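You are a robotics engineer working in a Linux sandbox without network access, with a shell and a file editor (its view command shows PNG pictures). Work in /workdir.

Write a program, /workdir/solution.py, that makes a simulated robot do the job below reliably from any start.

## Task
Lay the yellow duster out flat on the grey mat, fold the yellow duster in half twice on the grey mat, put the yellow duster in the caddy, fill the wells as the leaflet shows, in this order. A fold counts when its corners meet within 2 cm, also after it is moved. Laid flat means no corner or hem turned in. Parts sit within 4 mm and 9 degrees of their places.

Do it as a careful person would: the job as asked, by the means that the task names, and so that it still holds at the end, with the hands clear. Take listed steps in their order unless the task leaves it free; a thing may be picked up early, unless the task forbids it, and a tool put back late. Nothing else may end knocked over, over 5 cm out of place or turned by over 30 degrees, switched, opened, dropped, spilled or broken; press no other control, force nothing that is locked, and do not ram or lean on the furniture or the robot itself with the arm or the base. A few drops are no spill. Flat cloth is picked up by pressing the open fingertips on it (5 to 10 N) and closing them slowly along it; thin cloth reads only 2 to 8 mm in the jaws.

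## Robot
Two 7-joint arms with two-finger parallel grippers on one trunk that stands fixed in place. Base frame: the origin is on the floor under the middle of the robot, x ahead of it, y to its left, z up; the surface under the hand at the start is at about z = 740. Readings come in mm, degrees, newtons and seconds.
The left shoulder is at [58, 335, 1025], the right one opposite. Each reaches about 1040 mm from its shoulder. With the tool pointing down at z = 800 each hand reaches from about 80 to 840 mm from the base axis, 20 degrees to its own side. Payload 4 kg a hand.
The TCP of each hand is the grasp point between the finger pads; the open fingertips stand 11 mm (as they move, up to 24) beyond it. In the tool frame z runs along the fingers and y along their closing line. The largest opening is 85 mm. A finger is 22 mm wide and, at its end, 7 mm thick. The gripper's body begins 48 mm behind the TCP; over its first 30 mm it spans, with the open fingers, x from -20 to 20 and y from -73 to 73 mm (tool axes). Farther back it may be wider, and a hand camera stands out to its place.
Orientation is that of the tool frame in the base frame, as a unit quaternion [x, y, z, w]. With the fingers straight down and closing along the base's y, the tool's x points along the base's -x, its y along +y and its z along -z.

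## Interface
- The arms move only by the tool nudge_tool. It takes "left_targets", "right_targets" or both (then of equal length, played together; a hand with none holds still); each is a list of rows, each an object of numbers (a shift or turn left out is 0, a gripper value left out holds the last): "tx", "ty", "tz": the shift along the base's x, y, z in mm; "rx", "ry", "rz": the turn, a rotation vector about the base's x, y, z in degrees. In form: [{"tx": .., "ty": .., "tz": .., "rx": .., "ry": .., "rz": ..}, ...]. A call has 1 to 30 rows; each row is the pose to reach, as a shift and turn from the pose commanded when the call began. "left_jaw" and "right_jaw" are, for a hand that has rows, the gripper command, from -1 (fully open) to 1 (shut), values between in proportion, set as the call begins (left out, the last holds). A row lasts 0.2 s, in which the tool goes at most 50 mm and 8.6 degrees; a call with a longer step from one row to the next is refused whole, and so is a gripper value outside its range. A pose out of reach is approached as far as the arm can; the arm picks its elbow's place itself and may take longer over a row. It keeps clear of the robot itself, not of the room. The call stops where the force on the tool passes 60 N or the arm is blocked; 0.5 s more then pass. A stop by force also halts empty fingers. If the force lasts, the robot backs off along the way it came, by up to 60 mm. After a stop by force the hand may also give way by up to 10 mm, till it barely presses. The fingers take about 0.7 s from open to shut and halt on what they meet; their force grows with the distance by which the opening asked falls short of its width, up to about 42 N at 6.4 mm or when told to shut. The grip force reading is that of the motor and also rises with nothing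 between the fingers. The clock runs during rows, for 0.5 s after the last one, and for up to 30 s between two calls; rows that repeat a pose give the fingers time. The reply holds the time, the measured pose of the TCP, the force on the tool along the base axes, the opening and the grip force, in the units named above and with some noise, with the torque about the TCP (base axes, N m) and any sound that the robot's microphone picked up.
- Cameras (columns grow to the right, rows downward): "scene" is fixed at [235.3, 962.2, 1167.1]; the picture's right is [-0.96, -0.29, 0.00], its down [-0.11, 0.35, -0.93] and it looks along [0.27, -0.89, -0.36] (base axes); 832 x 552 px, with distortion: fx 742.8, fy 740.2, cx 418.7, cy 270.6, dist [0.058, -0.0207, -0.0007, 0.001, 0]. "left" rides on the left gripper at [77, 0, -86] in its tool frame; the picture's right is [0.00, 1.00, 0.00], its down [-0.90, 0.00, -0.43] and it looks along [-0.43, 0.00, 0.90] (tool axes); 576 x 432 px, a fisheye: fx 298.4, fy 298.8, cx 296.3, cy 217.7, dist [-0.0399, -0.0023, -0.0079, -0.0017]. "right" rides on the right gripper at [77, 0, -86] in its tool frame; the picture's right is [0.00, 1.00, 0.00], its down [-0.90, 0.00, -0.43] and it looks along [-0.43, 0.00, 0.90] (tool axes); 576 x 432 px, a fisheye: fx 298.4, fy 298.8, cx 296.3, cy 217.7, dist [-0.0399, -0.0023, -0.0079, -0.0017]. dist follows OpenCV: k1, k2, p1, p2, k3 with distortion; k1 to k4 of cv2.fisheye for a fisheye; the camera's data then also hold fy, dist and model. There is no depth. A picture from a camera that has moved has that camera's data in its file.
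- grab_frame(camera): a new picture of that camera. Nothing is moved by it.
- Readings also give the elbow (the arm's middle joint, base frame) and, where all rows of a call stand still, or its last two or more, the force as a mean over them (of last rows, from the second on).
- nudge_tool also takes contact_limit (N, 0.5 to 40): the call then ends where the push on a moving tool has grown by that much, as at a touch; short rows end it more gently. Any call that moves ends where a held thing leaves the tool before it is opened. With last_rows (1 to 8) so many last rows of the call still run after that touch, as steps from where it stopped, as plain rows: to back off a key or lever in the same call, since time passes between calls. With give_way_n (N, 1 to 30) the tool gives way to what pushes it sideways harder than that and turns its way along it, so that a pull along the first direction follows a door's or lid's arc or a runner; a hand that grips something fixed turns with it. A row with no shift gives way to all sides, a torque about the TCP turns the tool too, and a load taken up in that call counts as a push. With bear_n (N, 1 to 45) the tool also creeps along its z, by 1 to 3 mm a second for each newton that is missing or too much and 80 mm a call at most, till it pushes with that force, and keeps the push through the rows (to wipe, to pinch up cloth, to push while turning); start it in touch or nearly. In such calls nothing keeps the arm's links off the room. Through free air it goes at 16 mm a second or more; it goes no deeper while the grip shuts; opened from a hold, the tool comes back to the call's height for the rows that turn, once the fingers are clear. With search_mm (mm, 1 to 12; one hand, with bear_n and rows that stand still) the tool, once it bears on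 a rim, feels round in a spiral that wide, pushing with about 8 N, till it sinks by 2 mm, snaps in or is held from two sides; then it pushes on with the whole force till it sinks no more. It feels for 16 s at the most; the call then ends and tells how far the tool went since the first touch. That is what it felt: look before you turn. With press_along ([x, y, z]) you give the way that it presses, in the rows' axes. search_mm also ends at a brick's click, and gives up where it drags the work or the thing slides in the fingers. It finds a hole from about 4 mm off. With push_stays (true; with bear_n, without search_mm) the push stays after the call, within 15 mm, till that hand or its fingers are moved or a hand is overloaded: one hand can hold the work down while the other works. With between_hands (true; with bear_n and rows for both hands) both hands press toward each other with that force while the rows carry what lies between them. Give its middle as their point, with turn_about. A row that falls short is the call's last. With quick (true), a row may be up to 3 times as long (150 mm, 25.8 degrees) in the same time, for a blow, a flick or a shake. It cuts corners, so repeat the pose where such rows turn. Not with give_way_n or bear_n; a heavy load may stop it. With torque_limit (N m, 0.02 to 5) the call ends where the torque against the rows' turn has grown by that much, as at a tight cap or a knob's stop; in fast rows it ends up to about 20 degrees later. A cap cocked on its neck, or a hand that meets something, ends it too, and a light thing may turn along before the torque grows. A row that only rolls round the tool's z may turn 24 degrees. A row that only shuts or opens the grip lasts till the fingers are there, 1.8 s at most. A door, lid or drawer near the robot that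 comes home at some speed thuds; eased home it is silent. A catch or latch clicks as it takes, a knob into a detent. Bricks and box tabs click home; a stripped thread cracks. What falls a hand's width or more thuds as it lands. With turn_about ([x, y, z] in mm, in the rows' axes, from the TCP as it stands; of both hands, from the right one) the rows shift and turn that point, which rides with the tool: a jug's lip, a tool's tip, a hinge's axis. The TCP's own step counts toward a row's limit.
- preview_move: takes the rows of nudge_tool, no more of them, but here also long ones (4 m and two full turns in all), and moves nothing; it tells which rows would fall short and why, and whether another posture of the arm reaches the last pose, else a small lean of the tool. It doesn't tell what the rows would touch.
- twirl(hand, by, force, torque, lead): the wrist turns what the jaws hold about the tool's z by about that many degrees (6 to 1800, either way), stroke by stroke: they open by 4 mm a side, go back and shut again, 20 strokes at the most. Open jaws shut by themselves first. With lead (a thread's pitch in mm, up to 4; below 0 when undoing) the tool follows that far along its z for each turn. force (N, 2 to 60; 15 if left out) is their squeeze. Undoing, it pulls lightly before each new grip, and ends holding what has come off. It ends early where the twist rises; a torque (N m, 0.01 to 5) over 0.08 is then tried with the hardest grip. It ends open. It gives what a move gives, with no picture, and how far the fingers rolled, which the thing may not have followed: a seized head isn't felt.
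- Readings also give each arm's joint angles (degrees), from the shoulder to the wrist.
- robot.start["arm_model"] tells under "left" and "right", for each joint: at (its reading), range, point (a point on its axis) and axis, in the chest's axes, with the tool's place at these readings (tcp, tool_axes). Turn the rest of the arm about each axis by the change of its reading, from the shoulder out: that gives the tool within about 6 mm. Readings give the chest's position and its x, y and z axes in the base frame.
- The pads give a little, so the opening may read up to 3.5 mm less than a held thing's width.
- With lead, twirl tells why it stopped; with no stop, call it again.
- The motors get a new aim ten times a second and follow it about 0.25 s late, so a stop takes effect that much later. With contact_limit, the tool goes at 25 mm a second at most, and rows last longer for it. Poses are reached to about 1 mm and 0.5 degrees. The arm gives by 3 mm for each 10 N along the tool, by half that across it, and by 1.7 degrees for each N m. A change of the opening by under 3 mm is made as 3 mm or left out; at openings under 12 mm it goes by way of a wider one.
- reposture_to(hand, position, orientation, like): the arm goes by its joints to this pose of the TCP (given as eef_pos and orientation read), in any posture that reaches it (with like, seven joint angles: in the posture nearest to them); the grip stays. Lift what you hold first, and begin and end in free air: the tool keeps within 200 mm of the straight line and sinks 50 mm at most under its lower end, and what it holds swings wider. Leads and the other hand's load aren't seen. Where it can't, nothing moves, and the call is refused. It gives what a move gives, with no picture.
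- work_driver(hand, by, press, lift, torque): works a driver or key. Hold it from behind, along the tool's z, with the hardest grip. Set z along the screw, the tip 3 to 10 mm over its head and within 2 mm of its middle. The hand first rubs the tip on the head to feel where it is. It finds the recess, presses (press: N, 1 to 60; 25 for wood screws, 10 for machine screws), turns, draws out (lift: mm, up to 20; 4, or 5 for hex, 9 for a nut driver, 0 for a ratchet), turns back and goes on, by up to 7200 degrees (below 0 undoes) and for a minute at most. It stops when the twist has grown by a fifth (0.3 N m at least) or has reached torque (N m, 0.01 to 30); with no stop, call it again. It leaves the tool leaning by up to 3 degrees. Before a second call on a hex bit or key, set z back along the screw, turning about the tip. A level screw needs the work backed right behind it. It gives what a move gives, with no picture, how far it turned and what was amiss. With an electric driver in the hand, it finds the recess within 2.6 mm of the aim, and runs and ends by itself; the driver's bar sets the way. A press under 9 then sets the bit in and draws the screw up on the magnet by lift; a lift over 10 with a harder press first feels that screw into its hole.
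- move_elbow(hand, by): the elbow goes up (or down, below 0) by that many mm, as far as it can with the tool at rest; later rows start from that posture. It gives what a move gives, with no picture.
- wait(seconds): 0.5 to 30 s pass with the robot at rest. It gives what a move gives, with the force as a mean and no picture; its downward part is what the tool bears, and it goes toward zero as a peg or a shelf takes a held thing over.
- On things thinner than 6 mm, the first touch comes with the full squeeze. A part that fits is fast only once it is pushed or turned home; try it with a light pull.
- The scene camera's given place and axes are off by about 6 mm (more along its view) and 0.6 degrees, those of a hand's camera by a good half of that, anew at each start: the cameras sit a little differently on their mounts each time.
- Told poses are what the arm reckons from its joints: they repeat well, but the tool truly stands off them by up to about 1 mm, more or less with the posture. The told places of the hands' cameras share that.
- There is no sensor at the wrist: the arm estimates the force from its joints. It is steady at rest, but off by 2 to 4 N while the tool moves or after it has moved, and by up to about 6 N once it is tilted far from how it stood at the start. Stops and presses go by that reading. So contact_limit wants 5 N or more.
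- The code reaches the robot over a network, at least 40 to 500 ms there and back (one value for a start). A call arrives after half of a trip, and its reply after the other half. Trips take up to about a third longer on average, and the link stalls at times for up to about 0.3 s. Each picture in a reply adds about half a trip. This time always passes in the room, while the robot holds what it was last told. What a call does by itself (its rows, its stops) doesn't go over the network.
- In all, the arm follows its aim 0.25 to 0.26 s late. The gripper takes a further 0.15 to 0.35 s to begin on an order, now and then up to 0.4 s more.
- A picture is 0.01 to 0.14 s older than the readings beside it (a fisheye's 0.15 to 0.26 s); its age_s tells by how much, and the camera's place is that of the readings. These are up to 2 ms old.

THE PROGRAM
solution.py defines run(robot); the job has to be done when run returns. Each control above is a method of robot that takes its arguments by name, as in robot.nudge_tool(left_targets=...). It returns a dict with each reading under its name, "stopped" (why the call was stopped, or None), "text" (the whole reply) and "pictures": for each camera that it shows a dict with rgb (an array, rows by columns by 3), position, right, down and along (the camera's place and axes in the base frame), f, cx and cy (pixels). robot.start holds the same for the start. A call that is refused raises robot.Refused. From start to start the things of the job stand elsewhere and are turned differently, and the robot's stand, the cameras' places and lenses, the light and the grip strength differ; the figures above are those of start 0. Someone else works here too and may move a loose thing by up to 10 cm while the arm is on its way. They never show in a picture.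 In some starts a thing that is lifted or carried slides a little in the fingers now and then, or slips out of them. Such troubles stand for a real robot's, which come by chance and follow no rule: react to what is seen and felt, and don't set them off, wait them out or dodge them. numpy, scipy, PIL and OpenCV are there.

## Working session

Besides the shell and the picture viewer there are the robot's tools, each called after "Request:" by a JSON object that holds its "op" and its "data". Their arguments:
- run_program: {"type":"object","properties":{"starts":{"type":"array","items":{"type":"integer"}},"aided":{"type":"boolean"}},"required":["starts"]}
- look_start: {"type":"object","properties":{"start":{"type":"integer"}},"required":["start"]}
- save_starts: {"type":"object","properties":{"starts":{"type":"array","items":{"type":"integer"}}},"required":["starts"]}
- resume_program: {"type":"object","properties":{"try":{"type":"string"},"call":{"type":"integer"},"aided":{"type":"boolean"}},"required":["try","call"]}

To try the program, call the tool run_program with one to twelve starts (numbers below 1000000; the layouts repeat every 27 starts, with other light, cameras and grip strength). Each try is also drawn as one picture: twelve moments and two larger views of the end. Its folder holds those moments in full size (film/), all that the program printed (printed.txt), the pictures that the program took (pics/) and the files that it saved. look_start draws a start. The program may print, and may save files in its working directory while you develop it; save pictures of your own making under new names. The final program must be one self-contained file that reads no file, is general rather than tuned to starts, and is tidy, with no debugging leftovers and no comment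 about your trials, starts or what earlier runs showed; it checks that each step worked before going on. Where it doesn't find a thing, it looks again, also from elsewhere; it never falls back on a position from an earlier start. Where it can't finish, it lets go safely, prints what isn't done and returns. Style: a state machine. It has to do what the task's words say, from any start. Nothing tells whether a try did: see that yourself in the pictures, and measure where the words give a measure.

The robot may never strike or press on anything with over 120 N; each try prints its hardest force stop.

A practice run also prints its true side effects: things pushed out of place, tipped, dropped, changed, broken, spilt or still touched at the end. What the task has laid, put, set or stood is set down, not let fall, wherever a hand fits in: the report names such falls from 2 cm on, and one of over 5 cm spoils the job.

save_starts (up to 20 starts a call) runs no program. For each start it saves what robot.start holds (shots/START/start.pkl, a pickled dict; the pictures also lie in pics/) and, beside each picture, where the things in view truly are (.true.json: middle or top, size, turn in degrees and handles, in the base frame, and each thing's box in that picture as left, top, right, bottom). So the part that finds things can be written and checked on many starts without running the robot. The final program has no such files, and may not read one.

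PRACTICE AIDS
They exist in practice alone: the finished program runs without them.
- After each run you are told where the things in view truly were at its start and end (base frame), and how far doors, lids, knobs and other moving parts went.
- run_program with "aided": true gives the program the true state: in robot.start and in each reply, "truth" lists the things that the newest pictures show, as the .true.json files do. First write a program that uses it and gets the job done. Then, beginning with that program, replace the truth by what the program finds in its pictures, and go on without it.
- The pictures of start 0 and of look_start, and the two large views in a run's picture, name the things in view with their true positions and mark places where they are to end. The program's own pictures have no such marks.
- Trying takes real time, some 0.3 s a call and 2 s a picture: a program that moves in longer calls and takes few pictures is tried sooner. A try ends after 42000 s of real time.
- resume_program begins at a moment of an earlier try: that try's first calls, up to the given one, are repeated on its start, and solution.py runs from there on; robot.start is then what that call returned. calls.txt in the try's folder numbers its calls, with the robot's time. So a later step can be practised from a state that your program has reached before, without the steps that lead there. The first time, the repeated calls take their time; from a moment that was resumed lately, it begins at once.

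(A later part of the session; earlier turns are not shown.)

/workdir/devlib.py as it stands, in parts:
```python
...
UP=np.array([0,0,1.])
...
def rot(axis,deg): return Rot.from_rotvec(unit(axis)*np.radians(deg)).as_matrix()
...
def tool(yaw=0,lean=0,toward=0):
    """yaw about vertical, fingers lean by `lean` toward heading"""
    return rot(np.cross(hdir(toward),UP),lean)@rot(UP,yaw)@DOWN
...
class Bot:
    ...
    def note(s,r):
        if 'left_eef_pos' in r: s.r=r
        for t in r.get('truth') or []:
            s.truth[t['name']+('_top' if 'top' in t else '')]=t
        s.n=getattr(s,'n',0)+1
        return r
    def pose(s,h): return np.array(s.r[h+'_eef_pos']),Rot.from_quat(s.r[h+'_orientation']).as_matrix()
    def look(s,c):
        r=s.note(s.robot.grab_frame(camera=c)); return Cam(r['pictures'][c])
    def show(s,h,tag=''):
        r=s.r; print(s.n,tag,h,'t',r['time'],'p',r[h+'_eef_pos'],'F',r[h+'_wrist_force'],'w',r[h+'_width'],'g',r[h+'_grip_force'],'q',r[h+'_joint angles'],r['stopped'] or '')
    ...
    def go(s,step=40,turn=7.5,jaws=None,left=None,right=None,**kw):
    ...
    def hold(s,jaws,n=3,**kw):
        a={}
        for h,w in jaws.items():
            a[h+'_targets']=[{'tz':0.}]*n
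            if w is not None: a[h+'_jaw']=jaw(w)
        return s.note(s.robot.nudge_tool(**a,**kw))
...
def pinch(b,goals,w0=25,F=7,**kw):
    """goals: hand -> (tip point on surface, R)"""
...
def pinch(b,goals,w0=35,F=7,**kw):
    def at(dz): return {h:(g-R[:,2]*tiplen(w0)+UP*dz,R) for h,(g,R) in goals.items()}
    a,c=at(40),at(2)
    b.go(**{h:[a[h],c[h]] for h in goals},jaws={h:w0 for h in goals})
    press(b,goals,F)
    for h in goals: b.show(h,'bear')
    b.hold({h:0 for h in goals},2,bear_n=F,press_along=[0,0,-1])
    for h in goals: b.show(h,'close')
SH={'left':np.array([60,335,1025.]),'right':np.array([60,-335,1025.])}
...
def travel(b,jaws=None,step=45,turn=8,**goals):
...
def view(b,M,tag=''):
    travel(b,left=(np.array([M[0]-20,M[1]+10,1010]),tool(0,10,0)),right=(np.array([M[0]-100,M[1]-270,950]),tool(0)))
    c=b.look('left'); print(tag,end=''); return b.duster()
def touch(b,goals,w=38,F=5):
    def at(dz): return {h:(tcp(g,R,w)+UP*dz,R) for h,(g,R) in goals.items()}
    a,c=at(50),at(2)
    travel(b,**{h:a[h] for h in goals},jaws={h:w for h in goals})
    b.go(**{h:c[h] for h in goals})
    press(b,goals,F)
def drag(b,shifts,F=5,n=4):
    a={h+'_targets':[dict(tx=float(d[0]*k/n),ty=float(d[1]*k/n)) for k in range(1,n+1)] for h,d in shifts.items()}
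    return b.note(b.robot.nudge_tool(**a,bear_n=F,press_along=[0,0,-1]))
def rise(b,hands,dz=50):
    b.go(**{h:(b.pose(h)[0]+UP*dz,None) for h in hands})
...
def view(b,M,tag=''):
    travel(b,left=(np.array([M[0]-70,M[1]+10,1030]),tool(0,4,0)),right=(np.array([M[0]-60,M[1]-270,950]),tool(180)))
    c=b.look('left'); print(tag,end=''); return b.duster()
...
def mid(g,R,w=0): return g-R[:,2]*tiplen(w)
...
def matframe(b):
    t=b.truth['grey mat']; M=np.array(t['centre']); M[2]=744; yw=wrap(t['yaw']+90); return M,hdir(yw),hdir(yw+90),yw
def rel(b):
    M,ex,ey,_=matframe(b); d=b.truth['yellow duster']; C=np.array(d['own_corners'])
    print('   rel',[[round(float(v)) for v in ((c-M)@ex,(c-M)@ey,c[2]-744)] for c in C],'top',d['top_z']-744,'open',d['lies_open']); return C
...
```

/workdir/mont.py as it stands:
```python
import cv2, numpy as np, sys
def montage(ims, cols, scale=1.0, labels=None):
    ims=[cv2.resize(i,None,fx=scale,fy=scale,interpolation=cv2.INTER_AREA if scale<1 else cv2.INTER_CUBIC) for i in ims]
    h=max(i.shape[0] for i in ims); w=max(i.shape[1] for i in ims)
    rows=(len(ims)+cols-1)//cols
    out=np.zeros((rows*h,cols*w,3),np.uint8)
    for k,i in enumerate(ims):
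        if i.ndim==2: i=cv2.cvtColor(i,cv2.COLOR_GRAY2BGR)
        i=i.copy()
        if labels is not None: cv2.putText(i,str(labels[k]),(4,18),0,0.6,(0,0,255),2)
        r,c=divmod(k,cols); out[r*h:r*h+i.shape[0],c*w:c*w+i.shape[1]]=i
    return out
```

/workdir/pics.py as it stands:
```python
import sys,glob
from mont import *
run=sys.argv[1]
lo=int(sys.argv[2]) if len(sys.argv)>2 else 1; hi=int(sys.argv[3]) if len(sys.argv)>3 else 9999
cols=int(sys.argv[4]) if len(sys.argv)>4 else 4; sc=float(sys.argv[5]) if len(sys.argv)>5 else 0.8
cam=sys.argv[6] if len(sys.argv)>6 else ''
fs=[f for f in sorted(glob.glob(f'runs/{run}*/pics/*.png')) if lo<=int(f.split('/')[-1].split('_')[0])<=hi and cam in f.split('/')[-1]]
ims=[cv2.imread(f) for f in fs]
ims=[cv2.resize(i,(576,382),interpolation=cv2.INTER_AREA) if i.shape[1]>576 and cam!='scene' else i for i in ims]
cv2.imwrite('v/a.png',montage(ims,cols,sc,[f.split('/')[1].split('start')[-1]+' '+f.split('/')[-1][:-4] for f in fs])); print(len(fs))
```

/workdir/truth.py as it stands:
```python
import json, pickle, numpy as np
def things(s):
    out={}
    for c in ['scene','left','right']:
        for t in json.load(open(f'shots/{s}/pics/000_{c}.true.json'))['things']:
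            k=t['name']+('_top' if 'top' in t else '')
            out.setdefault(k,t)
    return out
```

View /workdir/v/a.png

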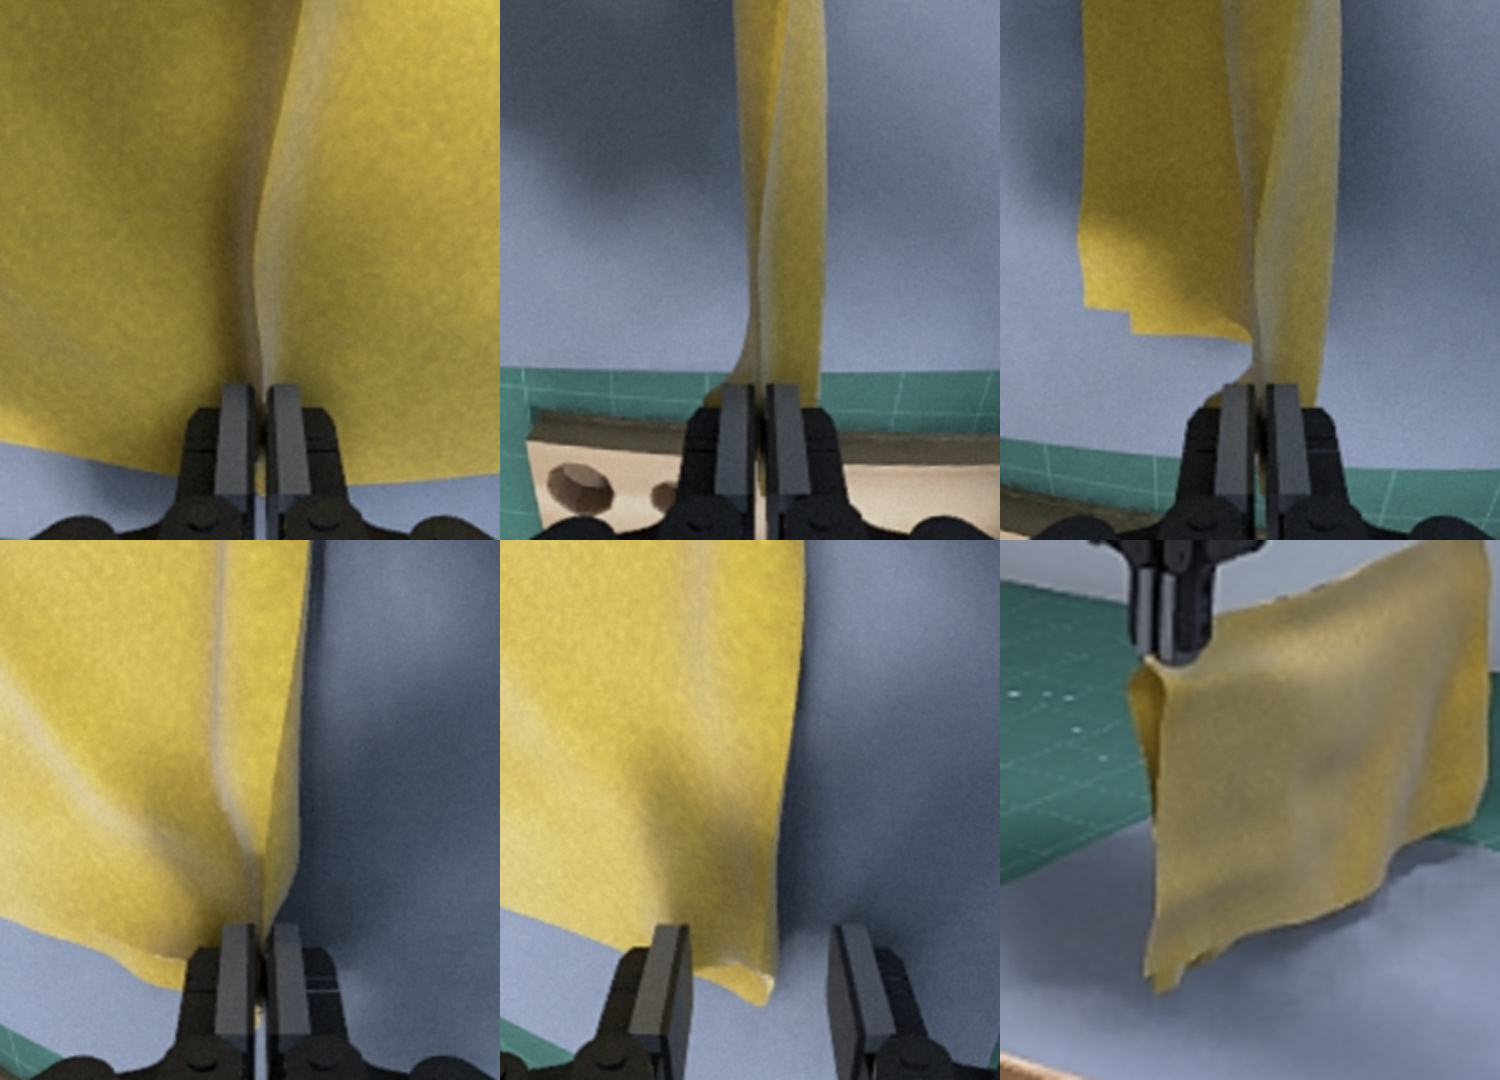

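```bash
cd /workdir; python - <<'E'
from truth import things
import numpy as np
for s in range(27):
    d=things(s).get('yellow duster')
    if not d: continue
    C=np.array(d['own_corners']); n=lambda a,b: np.linalg.norm(C[a]-C[b])
    print(s,[round(n(i,(i+1)%4)) for i in range(4)],round(n(0,2)),round(n(1,3)),C[:,2],d['lies_open'])
E
cat > solution.py <<'E'
import sys; sys.path.insert(0,'/workdir')
from devlib import *
def run(robot):
    b=Bot(robot); b.hold({'left':None},1); b.look('left')
    M,ex,ey,yw=matframe(b); C=rel(b); ic=17
    D=lambda v: dict(zip(SH,v)); sg=D((1,-1))
    R=lambda h,l=0,d=0: tool(yw+d+180-90*sg[h],l,yw)
    g=D(((C[1]+C[2])/2-ey*ic,(C[0]+C[3])/2+ey*ic))
    for h in SH: g[h][2]=745
    travel(b,**{h:(g[h]+UP*80,R(h)) for h in SH})
    pinch(b,{h:(g[h],R(h,0)) for h in SH},44,6); b.look('left'); rel(b)
    half=np.linalg.norm(g['left']-g['right'])/2
    y0=-184+ic+half; xs=-125; L=151-19
    def at(h,x,z,l=0,a=0,y=0):
        Q=rot(ex,a); c=M+ex*x+ey*(y0+y)+UP*z
        return (mid(c+Q@ey*sg[h]*half,Q@R(h,l)),Q@R(h,l))
    b.go(**{h:[(b.pose(h)[0]+UP*100,None),at(h,0,L+80)] for h in SH},step=20); b.look('left'); rel(b)
    for a in (10,0,-10,0,20,-15,10,-5,0):
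        b.go(**{h:at(h,0,L+80,0,a) for h in SH},step=15,turn=4); 
        if a==0: b.look('left'); print('tilt');rel(b)
    for ax,amp in (('ty',25),('tx',25),('tz',25)):
        rows=[{ax:float(v)} for v in (amp,-amp,amp,-amp,amp*.7,-amp*.5,amp*.3,0,0)]
        b.note(robot.nudge_tool(left_targets=rows,right_targets=rows,quick=True)); b.hold({h:None for h in SH},8); b.look('left'); print(ax,b.r['stopped']); rel(b)
    b.go(**{h:[at(h,xs+L+30,L+25),at(h,xs+L+20,L+6),at(h,xs+L-50,L-52,5)] for h in SH},step=10); b.look('left'); rel(b)
    b.go(**{h:[at(h,xs+28,30,20),at(h,xs+12,10,25)] for h in SH},step=10); b.look('left'); rel(b)
    b.go(**{h:at(h,xs,13,25) for h in SH},jaws={h:30 for h in SH},step=4)
    b.go(**{h:[at(h,xs-12,22,25),at(h,xs-30,60,10)] for h in SH},step=10)
    view(b,M); C=rel(b)
E
```

```text
0 [303, 304, 302, 303] 433 424 [741. 742. 744. 738.] 1.0
1 [302, 303, 290, 299] 432 412 [741. 742. 741. 724.] 1.0
2 [303, 304, 288, 297] 432 410 [741. 745. 741. 723.] 1.0
3 [302, 302, 292, 300] 432 413 [741. 742. 741. 727.] 1.0
4 [302, 303, 302, 303] 432 424 [741. 742. 741. 741.] 1.0
5 [302, 304, 302, 304] 433 424 [741. 742. 741. 737.] 1.0
6 [303, 304, 301, 303] 432 424 [741. 742. 741. 736.] 1.0
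7 [302, 303, 303, 304] 433 424 [741. 742. 741. 740.] 1.0
8 [303, 303, 278, 294] 424 407 [741. 742. 741. 765.] 1.0
9 [302, 303, 259, 276] 431 370 [741. 742. 741. 768.] 1.0
10 [303, 302, 230, 253] 432 319 [741. 742. 741. 749.] 1.0
11 [302, 303, 210, 260] 429 310 [741. 742. 741. 749.] 0.98
12 [302, 303, 302, 303] 432 424 [741. 742. 745. 741.] 1.0
13 [303, 303, 275, 292] 429 398 [739. 742. 741. 704.] 1.0
14 [299, 302, 296, 302] 430 418 [741. 742. 741. 732.] 1.0
15 [303, 303, 279, 293] 431 400 [741. 745. 741. 709.] 1.0
16 [303, 302, 282, 294] 427 407 [741. 742. 741. 765.] 1.0
17 [303, 303, 221, 267] 432 327 [741. 742. 741. 746.] 1.0
18 [303, 304, 297, 297] 433 415 [741. 742. 741. 760.] 1.0
19 [303, 304, 222, 273] 429 338 [741. 742. 741. 753.] 0.99
20 [303, 303, 279, 281] 431 392 [741. 742. 741. 749.] 1.0
21 [302, 302, 282, 286] 424 404 [741. 742. 741. 719.] 1.0
22 [302, 304, 264, 285] 432 381 [741. 742. 741. 763.] 1.0
23 [302, 303, 297, 301] 432 419 [741. 742. 741. 728.] 1.0
24 [302, 304, 268, 287] 432 385 [741. 746. 741. 769.] 1.0
25 [303, 303, 287, 293] 432 406 [741. 743. 741. 765.] 1.0
26 [302, 304, 302, 304] 433 424 [740. 742. 745. 741.] 1.0
```

Request:
{"op": "resume_program", "data": {"try": "013_start11", "call": 23, "aided": true}}

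```text
start 11: the program ran to its end; ended at 108 s after 38 calls; force stops 0; side effects: none; picture: runs/046_start11/film.png
truly, at the start (base frame, mm): yellow duster middle [735.0, -456.0, 741.0], its own corners [[940.0, -536.0, 741.0], [815.0, -261.0, 742.0], [538.0, -385.0, 741.0], [680.0, -540.0, 749.0]], 98% lying open; grey mat top [595.0, -100.0, 744.0], turned -86.0 degrees; caddy top [531.0, 220.0, 746.0], turned -90.0 degrees; caddy middle [580.0, 220.0, 755.0], turned -90.0 degrees; silver paint bottle middle [399.0, 395.0, 755.0], turned -94.0 degrees; gold paint bottle middle [690.0, 477.0, 783.0], turned -159.0 degrees; black paint bottle middle [715.0, 368.0, 783.0], turned -123.0 degrees; white glue bottle middle [648.0, 558.0, 757.0], turned -7.0 degrees; red paint dauber middle [423.0, 445.0, 770.0], turned -60.0 degrees; blue paint dauber middle [628.0, 443.0, 776.0], turned 170.0 degrees; green paint dauber middle [520.0, 338.0, 769.0], turned 103.0 degrees; orange paint dauber middle [580.0, 337.0, 770.0], turned 56.0 degrees; grey mat middle [595.0, -100.0, 742.0], turned -86.0 degrees; bottle board middle [595.0, 422.0, 743.0], turned -93.0 degrees
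truly, at the end (base frame, mm): yellow duster middle [542.0, -136.0, 746.0], its own corners [[630.0, -286.0, 746.0], [601.0, 12.0, 746.0], [597.0, 19.0, 745.0], [618.0, -278.0, 745.0]], 53% lying open; grey mat top [595.0, -100.0, 744.0], turned -86.0 degrees; caddy top [531.0, 220.0, 746.0], turned -90.0 degrees; caddy middle [580.0, 220.0, 755.0], turned -90.0 degrees; silver paint bottle middle [399.0, 395.0, 755.0], turned -94.0 degrees; gold paint bottle middle [690.0, 477.0, 783.0], turned -159.0 degrees; black paint bottle middle [715.0, 368.0, 783.0], turned -123.0 degrees; white glue bottle middle [648.0, 558.0, 757.0], turned -7.0 degrees; red paint dauber middle [423.0, 445.0, 770.0], turned -60.0 degrees; blue paint dauber middle [628.0, 443.0, 776.0], turned 170.0 degrees; green paint dauber middle [520.0, 338.0, 769.0], turned 103.0 degrees; orange paint dauber middle [580.0, 337.0, 770.0], turned 56.0 degrees; grey mat middle [595.0, -100.0, 742.0], turned -86.0 degrees
   rel [[148, -158, 1], [151, 144, 2], [-145, 157, 1], [-151, -140, 1]] top 5.0 open 1.0
5 bear left t 50.0 p [589.5, 33.2, 766.9] F [-0.1, 1.0, 6.7] w 44.4 g 0.7 q [27.7, 56.5, -3.1, 68.8, 3.2, 54.7, 54.9] 
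5 bear right t 50.0 p [602.7, -231.0, 767.0] F [-1.8, -2.6, 8.9] w 44.7 g 1.3 q [1.8, 51.7, -15.1, 82.7, 16.3, 47.7, 71.5] 
6 close left t 56.0 p [589.9, 32.2, 769.3] F [1.4, -0.6, 5.9] w 2.1 g 13.5 q [27.7, 56.2, -3.1, 68.9, 3.1, 54.7, 54.7] 
6 close right t 56.0 p [603.1, -230.3, 769.3] F [-2.4, 0.6, 5.7] w 2.1 g 38.7 q [1.6, 51.3, -15.3, 83.3, 16.2, 47.1, 71.4] 
   rel [[134, -159, 1], [139, 142, 2], [-131, 154, 1], [-130, -144, 1]] top 16.0 open 0.92
   rel [[9, -190, 71], [-1, 109, 74], [-4, 121, 83], [-8, -173, 76]] top 220.0 open 0.08
tilt
   rel [[9, -191, 76], [3, 108, 78], [-1, 119, 87], [-7, -175, 82]] top 225.0 open 0.09
tilt
   rel [[7, -192, 75], [4, 108, 77], [0, 119, 86], [-9, -175, 82]] top 225.0 open 0.1
tilt
   rel [[10, -191, 76], [3, 108, 77], [-1, 119, 87], [-6, -175, 82]] top 225.0 open 0.09
ty None
   rel [[9, -191, 76], [4, 108, 76], [0, 119, 86], [-8, -175, 82]] top 225.0 open 0.09
tx None
   rel [[10, -192, 76], [8, 108, 76], [6, 118, 84], [-9, -176, 83]] top 225.0 open 0.09
tz None
   rel [[10, -191, 76], [6, 108, 77], [4, 118, 84], [-8, -176, 82]] top 225.0 open 0.09
   rel [[32, -191, 0], [30, 107, 1], [11, 118, 1], [11, -179, 1]] top 93.0 open 0.29
   rel [[23, -193, 1], [20, 108, 2], [10, 119, 1], [11, -179, 1]] top 21.0 open 0.52
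   duster [[630.0, -286.0, 746.0], [601.0, 12.0, 746.0], [597.0, 19.0, 745.0], [618.0, -278.0, 745.0]] open 0.53 top 758.0
   rel [[22, -188, 2], [14, 111, 2], [10, 119, 1], [11, -179, 1]] top 14.0 open 0.53
```

```bash
cd /workdir; cat > solution.py <<'E'
import sys; sys.path.insert(0,'/workdir')
from devlib import *
def run(robot):
    b=Bot(robot); b.hold({'left':None},1); b.look('left')
    M,ex,ey,yw=matframe(b); C=rel(b); ic=17
    D=lambda v: dict(zip(SH,v)); sg=D((1,-1))
    R=lambda h,l=0,d=0: tool(yw+d+180-90*sg[h],l,yw+180)
    g=D(((C[1]+C[2])/2-ey*ic,(C[0]+C[3])/2+ey*ic))
    for h in SH: g[h][2]=745
    travel(b,**{h:(g[h]+UP*80,R(h)) for h in SH})
    pinch(b,{h:(g[h],R(h,0,-6)) for h in SH},38,6); b.look('left'); rel(b)
    half=np.linalg.norm(g['left']-g['right'])/2
    y0=-184+ic+half+5; xs=-10; L=151-19
    at=lambda h,x,z,l=0: (mid(M+ex*x+ey*(sg[h]*half+y0)+UP*z,R(h,l)),R(h,l))
    b.go(**{h:[(b.pose(h)[0]+UP*100,None),at(h,xs-L-30,L+25)] for h in SH},step=20); b.look('left'); rel(b)
    b.go(**{h:[at(h,xs-L-20,L+6),at(h,xs-L+50,L-52,5)] for h in SH},step=10); b.look('left'); b.look('right'); rel(b)
    b.go(**{h:[at(h,xs-28,30,15),at(h,xs-12,10,15)] for h in SH},step=10); b.look('left'); b.look('right'); rel(b)
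    b.go(**{h:at(h,xs,11,15) for h in SH},jaws={h:30 for h in SH},step=4)
    b.go(**{h:[at(h,xs+18,14,15),at(h,xs+30,60,10)] for h in SH},step=10)
    b.look('left'); b.look('right'); C=rel(b)
    h='right'; travel(b,left=(M+[-60,200,200],R('left')))
    for k in range(2):
        g=C[3]+ex*22+ey*22; g[2]=746
        touch(b,{h:(g,R(h))},0,3); b.show(h); b.look(h)
        d=(C[0]-C[3])*[1,1,0]; d=d-ex*max(0,d@ex); print('drag',d@ex,d@ey)
        drag(b,{h:d},3,4); b.show(h); b.look(h); rel(b)
        rise(b,[h],50); b.look(h); C=rel(b)
E
```

```text
(no output)
```

Request:
{"op": "resume_program", "data": {"try": "013_start11", "call": 23, "aided": true}}

```text
start 11: the program ran to its end; ended at 91 s after 36 calls; force stops 0; side effects: none; picture: runs/047_start11/film.png
truly, at the start (base frame, mm): yellow duster middle [735.0, -456.0, 741.0], its own corners [[940.0, -536.0, 741.0], [815.0, -261.0, 742.0], [538.0, -385.0, 741.0], [680.0, -540.0, 749.0]], 98% lying open; grey mat top [595.0, -100.0, 744.0], turned -86.0 degrees; caddy top [531.0, 220.0, 746.0], turned -90.0 degrees; caddy middle [580.0, 220.0, 755.0], turned -90.0 degrees; silver paint bottle middle [399.0, 395.0, 755.0], turned -94.0 degrees; gold paint bottle middle [690.0, 477.0, 783.0], turned -159.0 degrees; black paint bottle middle [715.0, 368.0, 783.0], turned -123.0 degrees; white glue bottle middle [648.0, 558.0, 757.0], turned -7.0 degrees; red paint dauber middle [423.0, 445.0, 770.0], turned -60.0 degrees; blue paint dauber middle [628.0, 443.0, 776.0], turned 170.0 degrees; green paint dauber middle [520.0, 338.0, 769.0], turned 103.0 degrees; orange paint dauber middle [580.0, 337.0, 770.0], turned 56.0 degrees; grey mat middle [595.0, -100.0, 742.0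], turned -86.0 degrees; bottle board middle [595.0, 422.0, 743.0], turned -93.0 degrees
truly, at the end (base frame, mm): yellow duster middle [516.0, -59.0, 758.0], its own corners [[670.0, -101.0, 745.0], [455.0, 52.0, 747.0], [449.0, 50.0, 757.0], [440.0, -112.0, 745.0]], 36% lying open; grey mat top [595.0, -100.0, 744.0], turned -86.0 degrees; caddy top [531.0, 220.0, 746.0], turned -90.0 degrees; caddy middle [580.0, 220.0, 755.0], turned -90.0 degrees; silver paint bottle middle [399.0, 395.0, 755.0], turned -94.0 degrees; gold paint bottle middle [690.0, 477.0, 783.0], turned -159.0 degrees; black paint bottle middle [715.0, 368.0, 783.0], turned -123.0 degrees; white glue bottle middle [648.0, 558.0, 757.0], turned -7.0 degrees; red paint dauber middle [423.0, 445.0, 770.0], turned -60.0 degrees; blue paint dauber middle [628.0, 443.0, 776.0], turned 170.0 degrees; green paint dauber middle [520.0, 338.0, 769.0], turned 103.0 degrees; orange paint dauber middle [580.0, 337.0, 770.0], turned 56.0 degrees; grey mat middle [595.0, -100.0, 742.0], turned -86.0 degrees; bottle board middle [595.0, 422.0, 743.0], turned -93.0 degrees; caddy leaflet middle [908.0, 171.0, 873.0], turned -87.0 degrees
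   rel [[148, -158, 1], [151, 144, 2], [-145, 157, 1], [-151, -140, 1]] top 5.0 open 1.0
5 bear left t 50.0 p [589.1, 32.5, 768.0] F [1.0, 0.2, 5.7] w 37.2 g 0.4 q [27.3, 56.6, -4.1, 68.5, 4.3, 55.2, 60.1] 
5 bear right t 50.0 p [603.1, -232.1, 767.9] F [-1.9, -0.5, 8.1] w 38.1 g 2.2 q [2.2, 51.6, -14.0, 82.5, 14.5, 47.8, 67.1] 
6 close left t 55.9 p [589.1, 31.8, 769.2] F [-0.4, 0.2, 6.3] w 2.1 g 10.8 q [27.4, 56.5, -4.1, 68.5, 4.4, 55.3, 60.1] 
6 close right t 55.9 p [603.2, -231.5, 769.1] F [-0.5, -0.2, 5.4] w 1.5 g 1.9 q [2.0, 51.3, -14.1, 82.9, 14.5, 47.3, 67.1] 
   rel [[144, -153, 1], [137, 144, 1], [-130, 158, 1], [-144, -141, 1]] top 9.0 open 0.95
   rel [[145, -144, 1], [124, 154, 1], [-121, 166, 1], [-147, -132, 1]] top 52.0 open 0.92
   rel [[76, -4, 1], [-168, 143, 9], [-164, 141, 1], [-147, -131, 1]] top 89.0 open 0.46
   rel [[76, -4, 1], [-132, 157, 18], [-141, 149, 19], [-147, -131, 1]] top 59.0 open 0.47
   rel [[76, -4, 1], [-133, 159, 9], [-141, 152, 13], [-147, -131, 1]] top 60.0 open 0.48
23  right t 79.8 p [478.6, -217.5, 769.1] F [-1.7, 0.9, 3.4] w 0.0 g 31.6 q [4.9, 41.2, -14.8, 108.5, 18.4, 32.5, 62.1] 
drag -3.636165525455382e-15 126.79596622939636
25  right t 81.7 p [470.1, -92.7, 769.1] F [2.0, -3.2, 2.6] w 0.0 g 31.3 q [21.3, 44.3, -13.8, 100.1, 16.8, 37.6, 49.4] 
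   rel [[75, -6, 1], [-129, 160, 3], [-136, 159, 13], [-147, -8, 1]] top 68.0 open 0.36
   rel [[75, -6, 2], [-129, 160, 3], [-136, 159, 13], [-155, -1, 1]] top 67.0 open 0.36
31  right t 87.0 p [460.4, -89.1, 770.2] F [-1.0, -0.9, 4.2] w 0.0 g 31.1 q [21.7, 43.7, -14.3, 101.5, 16.9, 36.9, 48.4] 
drag -7.056298500660549e-17 -5.070784408290753
33  right t 89.0 p [460.5, -92.0, 770.2] F [1.0, 3.2, 3.2] w 0.0 g 31.2 q [21.1, 43.6, -14.5, 101.8, 16.9, 36.6, 48.9] 
   rel [[75, -6, 1], [-128, 161, 2], [-135, 160, 13], [-155, -1, 1]] top 65.0 open 0.36
   rel [[75, -6, 1], [-129, 161, 3], [-135, 160, 13], [-155, -1, 1]] top 65.0 open 0.36
```

```bash
cd /workdir; python pics.py 047 43 99 4 0.7
```

```text
13
```

View /workdir/v/a.png

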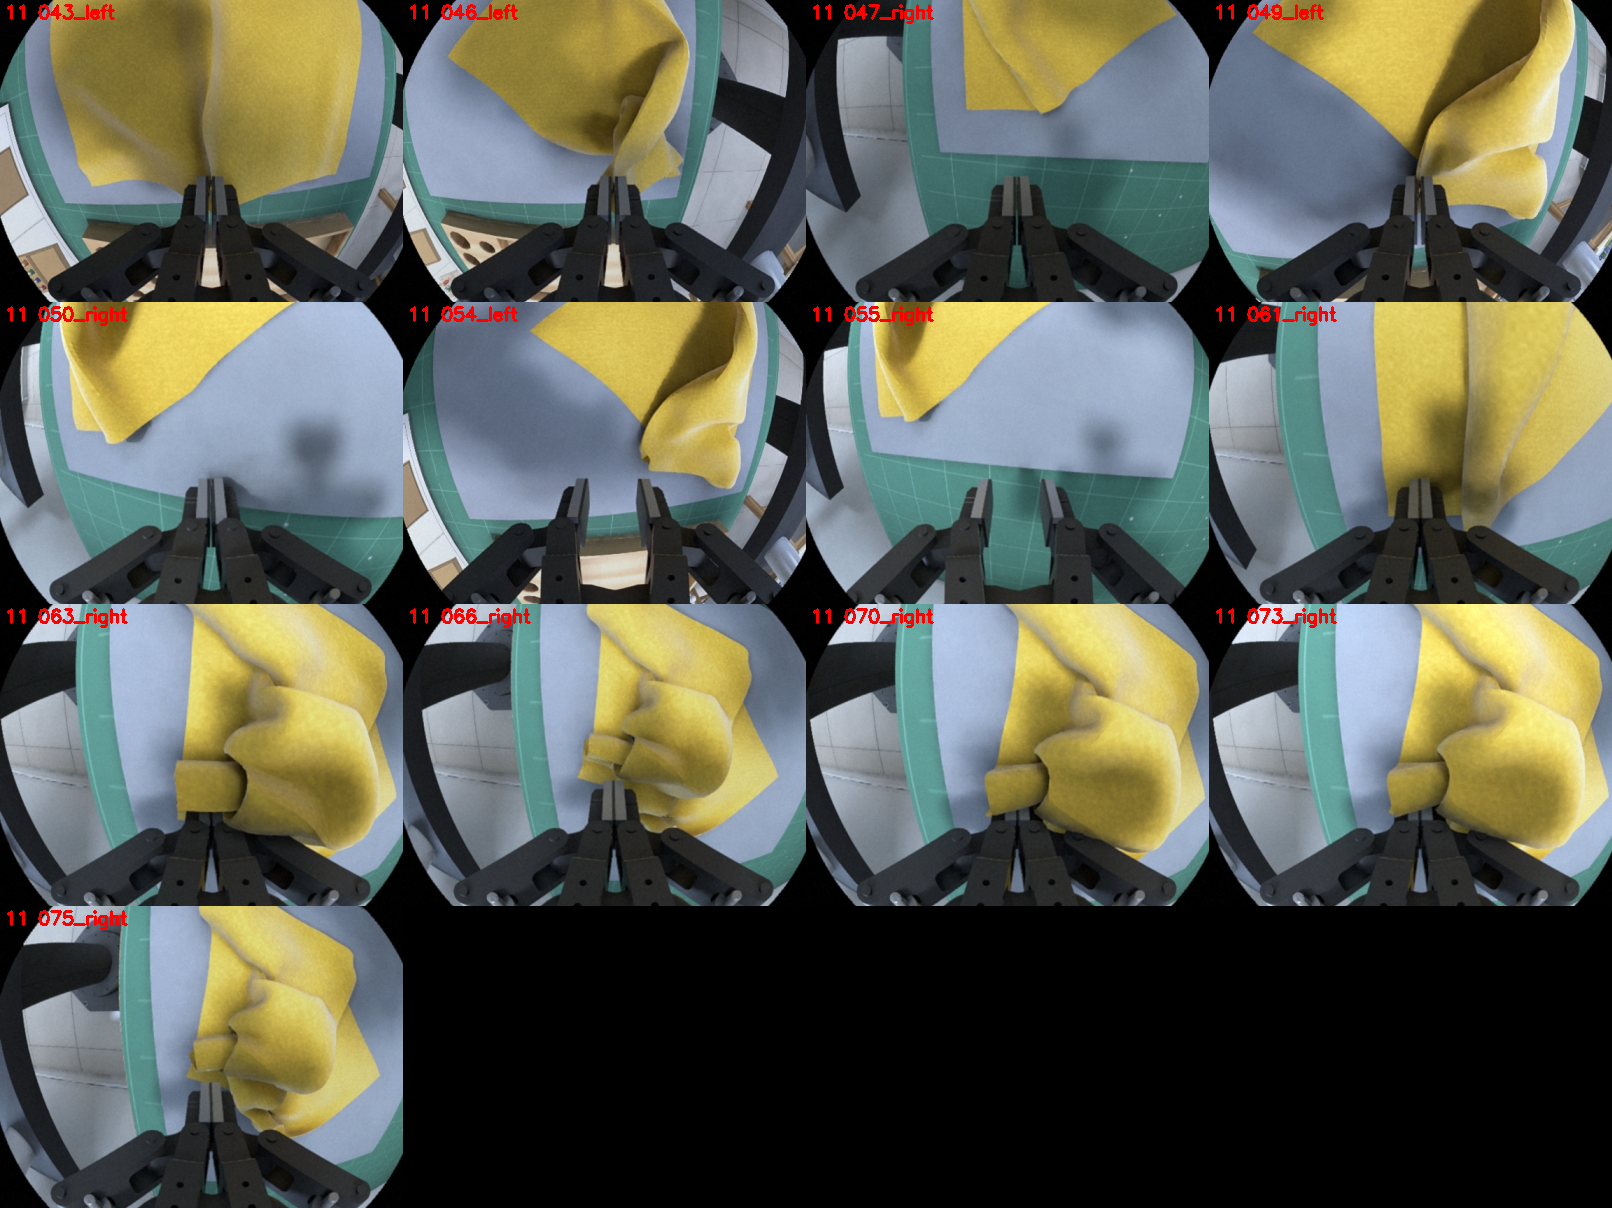

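```bash
cd /workdir; python - <<'E'
s=open('solution.py').read()
s=s.replace("R(h,0,-6)) for h in SH},38,6); b.look('left'); rel(b)","R(h,0,-3)) for h in SH},50,9); b.look('left'); b.look('right'); rel(b)\n    assert min(b.r[h+'_width'] for h in SH)>1.8")
s=s.replace("L=151-19","L=151-21").replace("drag(b,{h:d},3,4)","assert np.linalg.norm(d)<25; drag(b,{h:d},3,4)")
open('solution.py','w').write(s)
E
```

```text
(no output)
```

Request:
{"op": "resume_program", "data": {"try": "013_start11", "call": 23, "aided": true}}

```text
start 11: the program crashed; ended at 75 s after 25 calls; force stops 0; side effects: sk cloth is still touched; picture: runs/048_start11/film.png
truly, at the start (base frame, mm): yellow duster middle [735.0, -456.0, 741.0], its own corners [[940.0, -536.0, 741.0], [815.0, -261.0, 742.0], [538.0, -385.0, 741.0], [680.0, -540.0, 749.0]], 98% lying open; grey mat top [595.0, -100.0, 744.0], turned -86.0 degrees; caddy top [531.0, 220.0, 746.0], turned -90.0 degrees; caddy middle [580.0, 220.0, 755.0], turned -90.0 degrees; silver paint bottle middle [399.0, 395.0, 755.0], turned -94.0 degrees; gold paint bottle middle [690.0, 477.0, 783.0], turned -159.0 degrees; black paint bottle middle [715.0, 368.0, 783.0], turned -123.0 degrees; white glue bottle middle [648.0, 558.0, 757.0], turned -7.0 degrees; red paint dauber middle [423.0, 445.0, 770.0], turned -60.0 degrees; blue paint dauber middle [628.0, 443.0, 776.0], turned 170.0 degrees; green paint dauber middle [520.0, 338.0, 769.0], turned 103.0 degrees; orange paint dauber middle [580.0, 337.0, 770.0], turned 56.0 degrees; grey mat middle [595.0, -100.0, 742.0], turned -86.0 degrees; bottle board middle [595.0, 422.0, 743.0], turned -93.0 degrees
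truly, at the end (base frame, mm): yellow duster middle [527.0, -140.0, 747.0], its own corners [[498.0, -309.0, 741.0], [441.0, -13.0, 745.0], [437.0, 5.0, 745.0], [467.0, -268.0, 745.0]], 52% lying open; grey mat top [595.0, -100.0, 744.0], turned -86.0 degrees; caddy top [531.0, 220.0, 746.0], turned -90.0 degrees; caddy middle [580.0, 220.0, 755.0], turned -90.0 degrees; silver paint bottle middle [399.0, 395.0, 755.0], turned -94.0 degrees; gold paint bottle middle [690.0, 477.0, 783.0], turned -159.0 degrees; black paint bottle middle [715.0, 368.0, 783.0], turned -123.0 degrees; white glue bottle middle [648.0, 558.0, 757.0], turned -7.0 degrees; red paint dauber middle [423.0, 445.0, 770.0], turned -60.0 degrees; blue paint dauber middle [628.0, 443.0, 776.0], turned 170.0 degrees; green paint dauber middle [520.0, 338.0, 769.0], turned 103.0 degrees; orange paint dauber middle [580.0, 337.0, 770.0], turned 56.0 degrees; grey mat middle [595.0, -100.0, 742.0], turned -86.0 degrees; bottle board middle [595.0, 422.0, 743.0], turned -93.0 degrees; caddy leaflet middle [908.0, 171.0, 873.0], turned -87.0 degrees
   rel [[148, -158, 1], [151, 144, 2], [-145, 157, 1], [-151, -140, 1]] top 5.0 open 1.0
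5 bear left t 48.5 p [589.1, 32.3, 766.0] F [-0.5, 1.4, 9.4] w 50.4 g 1.7 q [27.6, 56.6, -3.4, 68.8, 3.5, 54.7, 57.4] 
5 bear right t 48.5 p [603.4, -231.4, 765.7] F [-2.0, -0.1, 11.0] w 50.7 g 2.5 q [2.4, 51.9, -14.3, 82.5, 15.7, 47.8, 68.9] 
6 close left t 51.6 p [588.2, 30.8, 769.1] F [-0.4, -0.4, 8.9] w 2.1 g 38.8 q [27.8, 56.3, -3.4, 68.9, 3.6, 54.7, 57.4] 
6 close right t 51.6 p [604.1, -230.6, 769.1] F [-1.8, 0.7, 8.9] w 2.1 g 38.6 q [2.2, 51.7, -14.5, 82.1, 15.5, 48.3, 69.1] 
   rel [[96, -171, 1], [135, 126, 2], [-131, 153, 1], [-113, -142, 1]] top 21.0 open 0.83
   rel [[-148, -196, 41], [-157, 99, 15], [-158, 120, 18], [-163, -164, 20]] top 163.0 open 0.11
   rel [[-119, -198, -2], [-148, 102, 2], [-173, 120, 1], [-134, -154, 1]] top 90.0 open 0.34
   rel [[-118, -199, -2], [-148, 102, 1], [-155, 120, 1], [-140, -156, 1]] top 25.0 open 0.51
   rel [[-111, -202, -3], [-148, 98, 1], [-150, 116, 1], [-139, -158, 1]] top 24.0 open 0.52
24  right t 74.6 p [488.0, -243.1, 769.5] F [-1.2, 0.5, 2.1] w 0.0 g 31.8 q [1.2, 41.6, -15.0, 107.3, 18.2, 33.7, 66.1] 
drag 6.00639232865611e-15 -44.0601407969805
Traceback (most recent call last):
  File "solution.py", line 27, in run
    assert np.linalg.norm(d)<25; drag(b,{h:d},3,4); b.show(h); b.look(h); rel(b)
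           ^^^^^^^^^^^^^^^^^^^^
AssertionError
```

```bash
cd /workdir; python pics.py 048 43 99 4 0.6
```

```text
8
```

View /workdir/v/a.png

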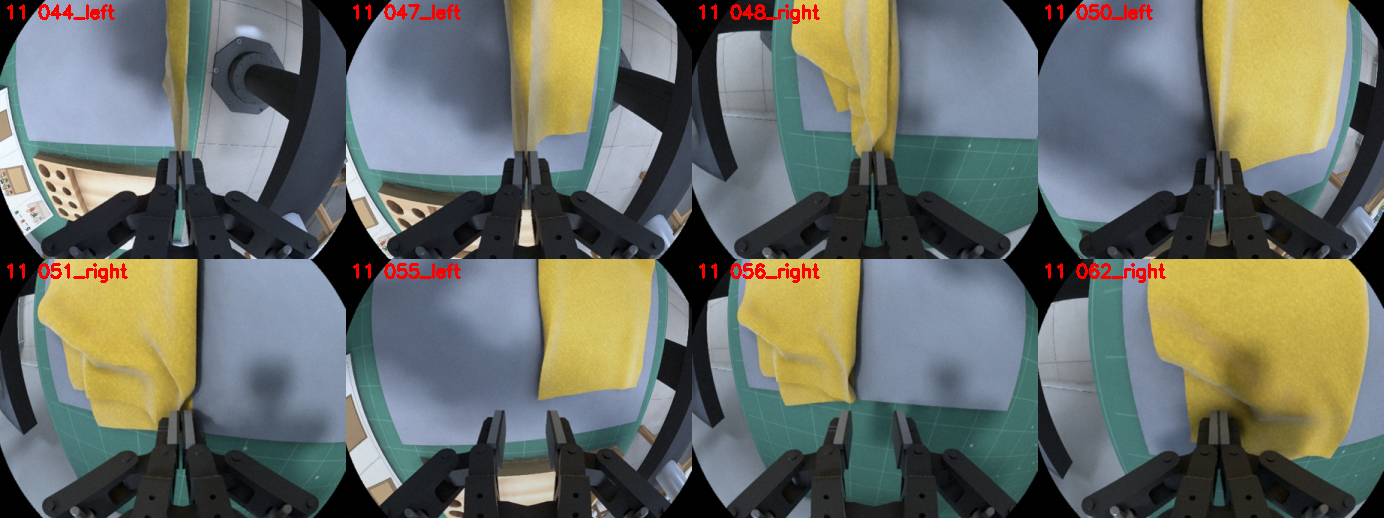

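```bash
cd /workdir; python pics.py 048 40 43 2 1.2; cat runs/048_start11/calls.txt | sed -n 24,34p | cut -c1-260;  cat runs/047_start11/calls.txt | sed -n 27,31p | cut -c1-260
```

```text
2
24 41.7 s nudge_tool
25 42.0 s grab_frame
26 45.5 s nudge_tool
27 47.1 s nudge_tool
28 48.5 s nudge_tool
29 51.6 s nudge_tool
30 51.9 s grab_frame
31 52.3 s grab_frame
32 56.2 s nudge_tool
33 56.4 s grab_frame
34 59.7 s nudge_tool
27 48.6 s nudge_tool
28 50.0 s nudge_tool
29 55.9 s nudge_tool
30 56.2 s grab_frame
31 57.6 s nudge_tool
```

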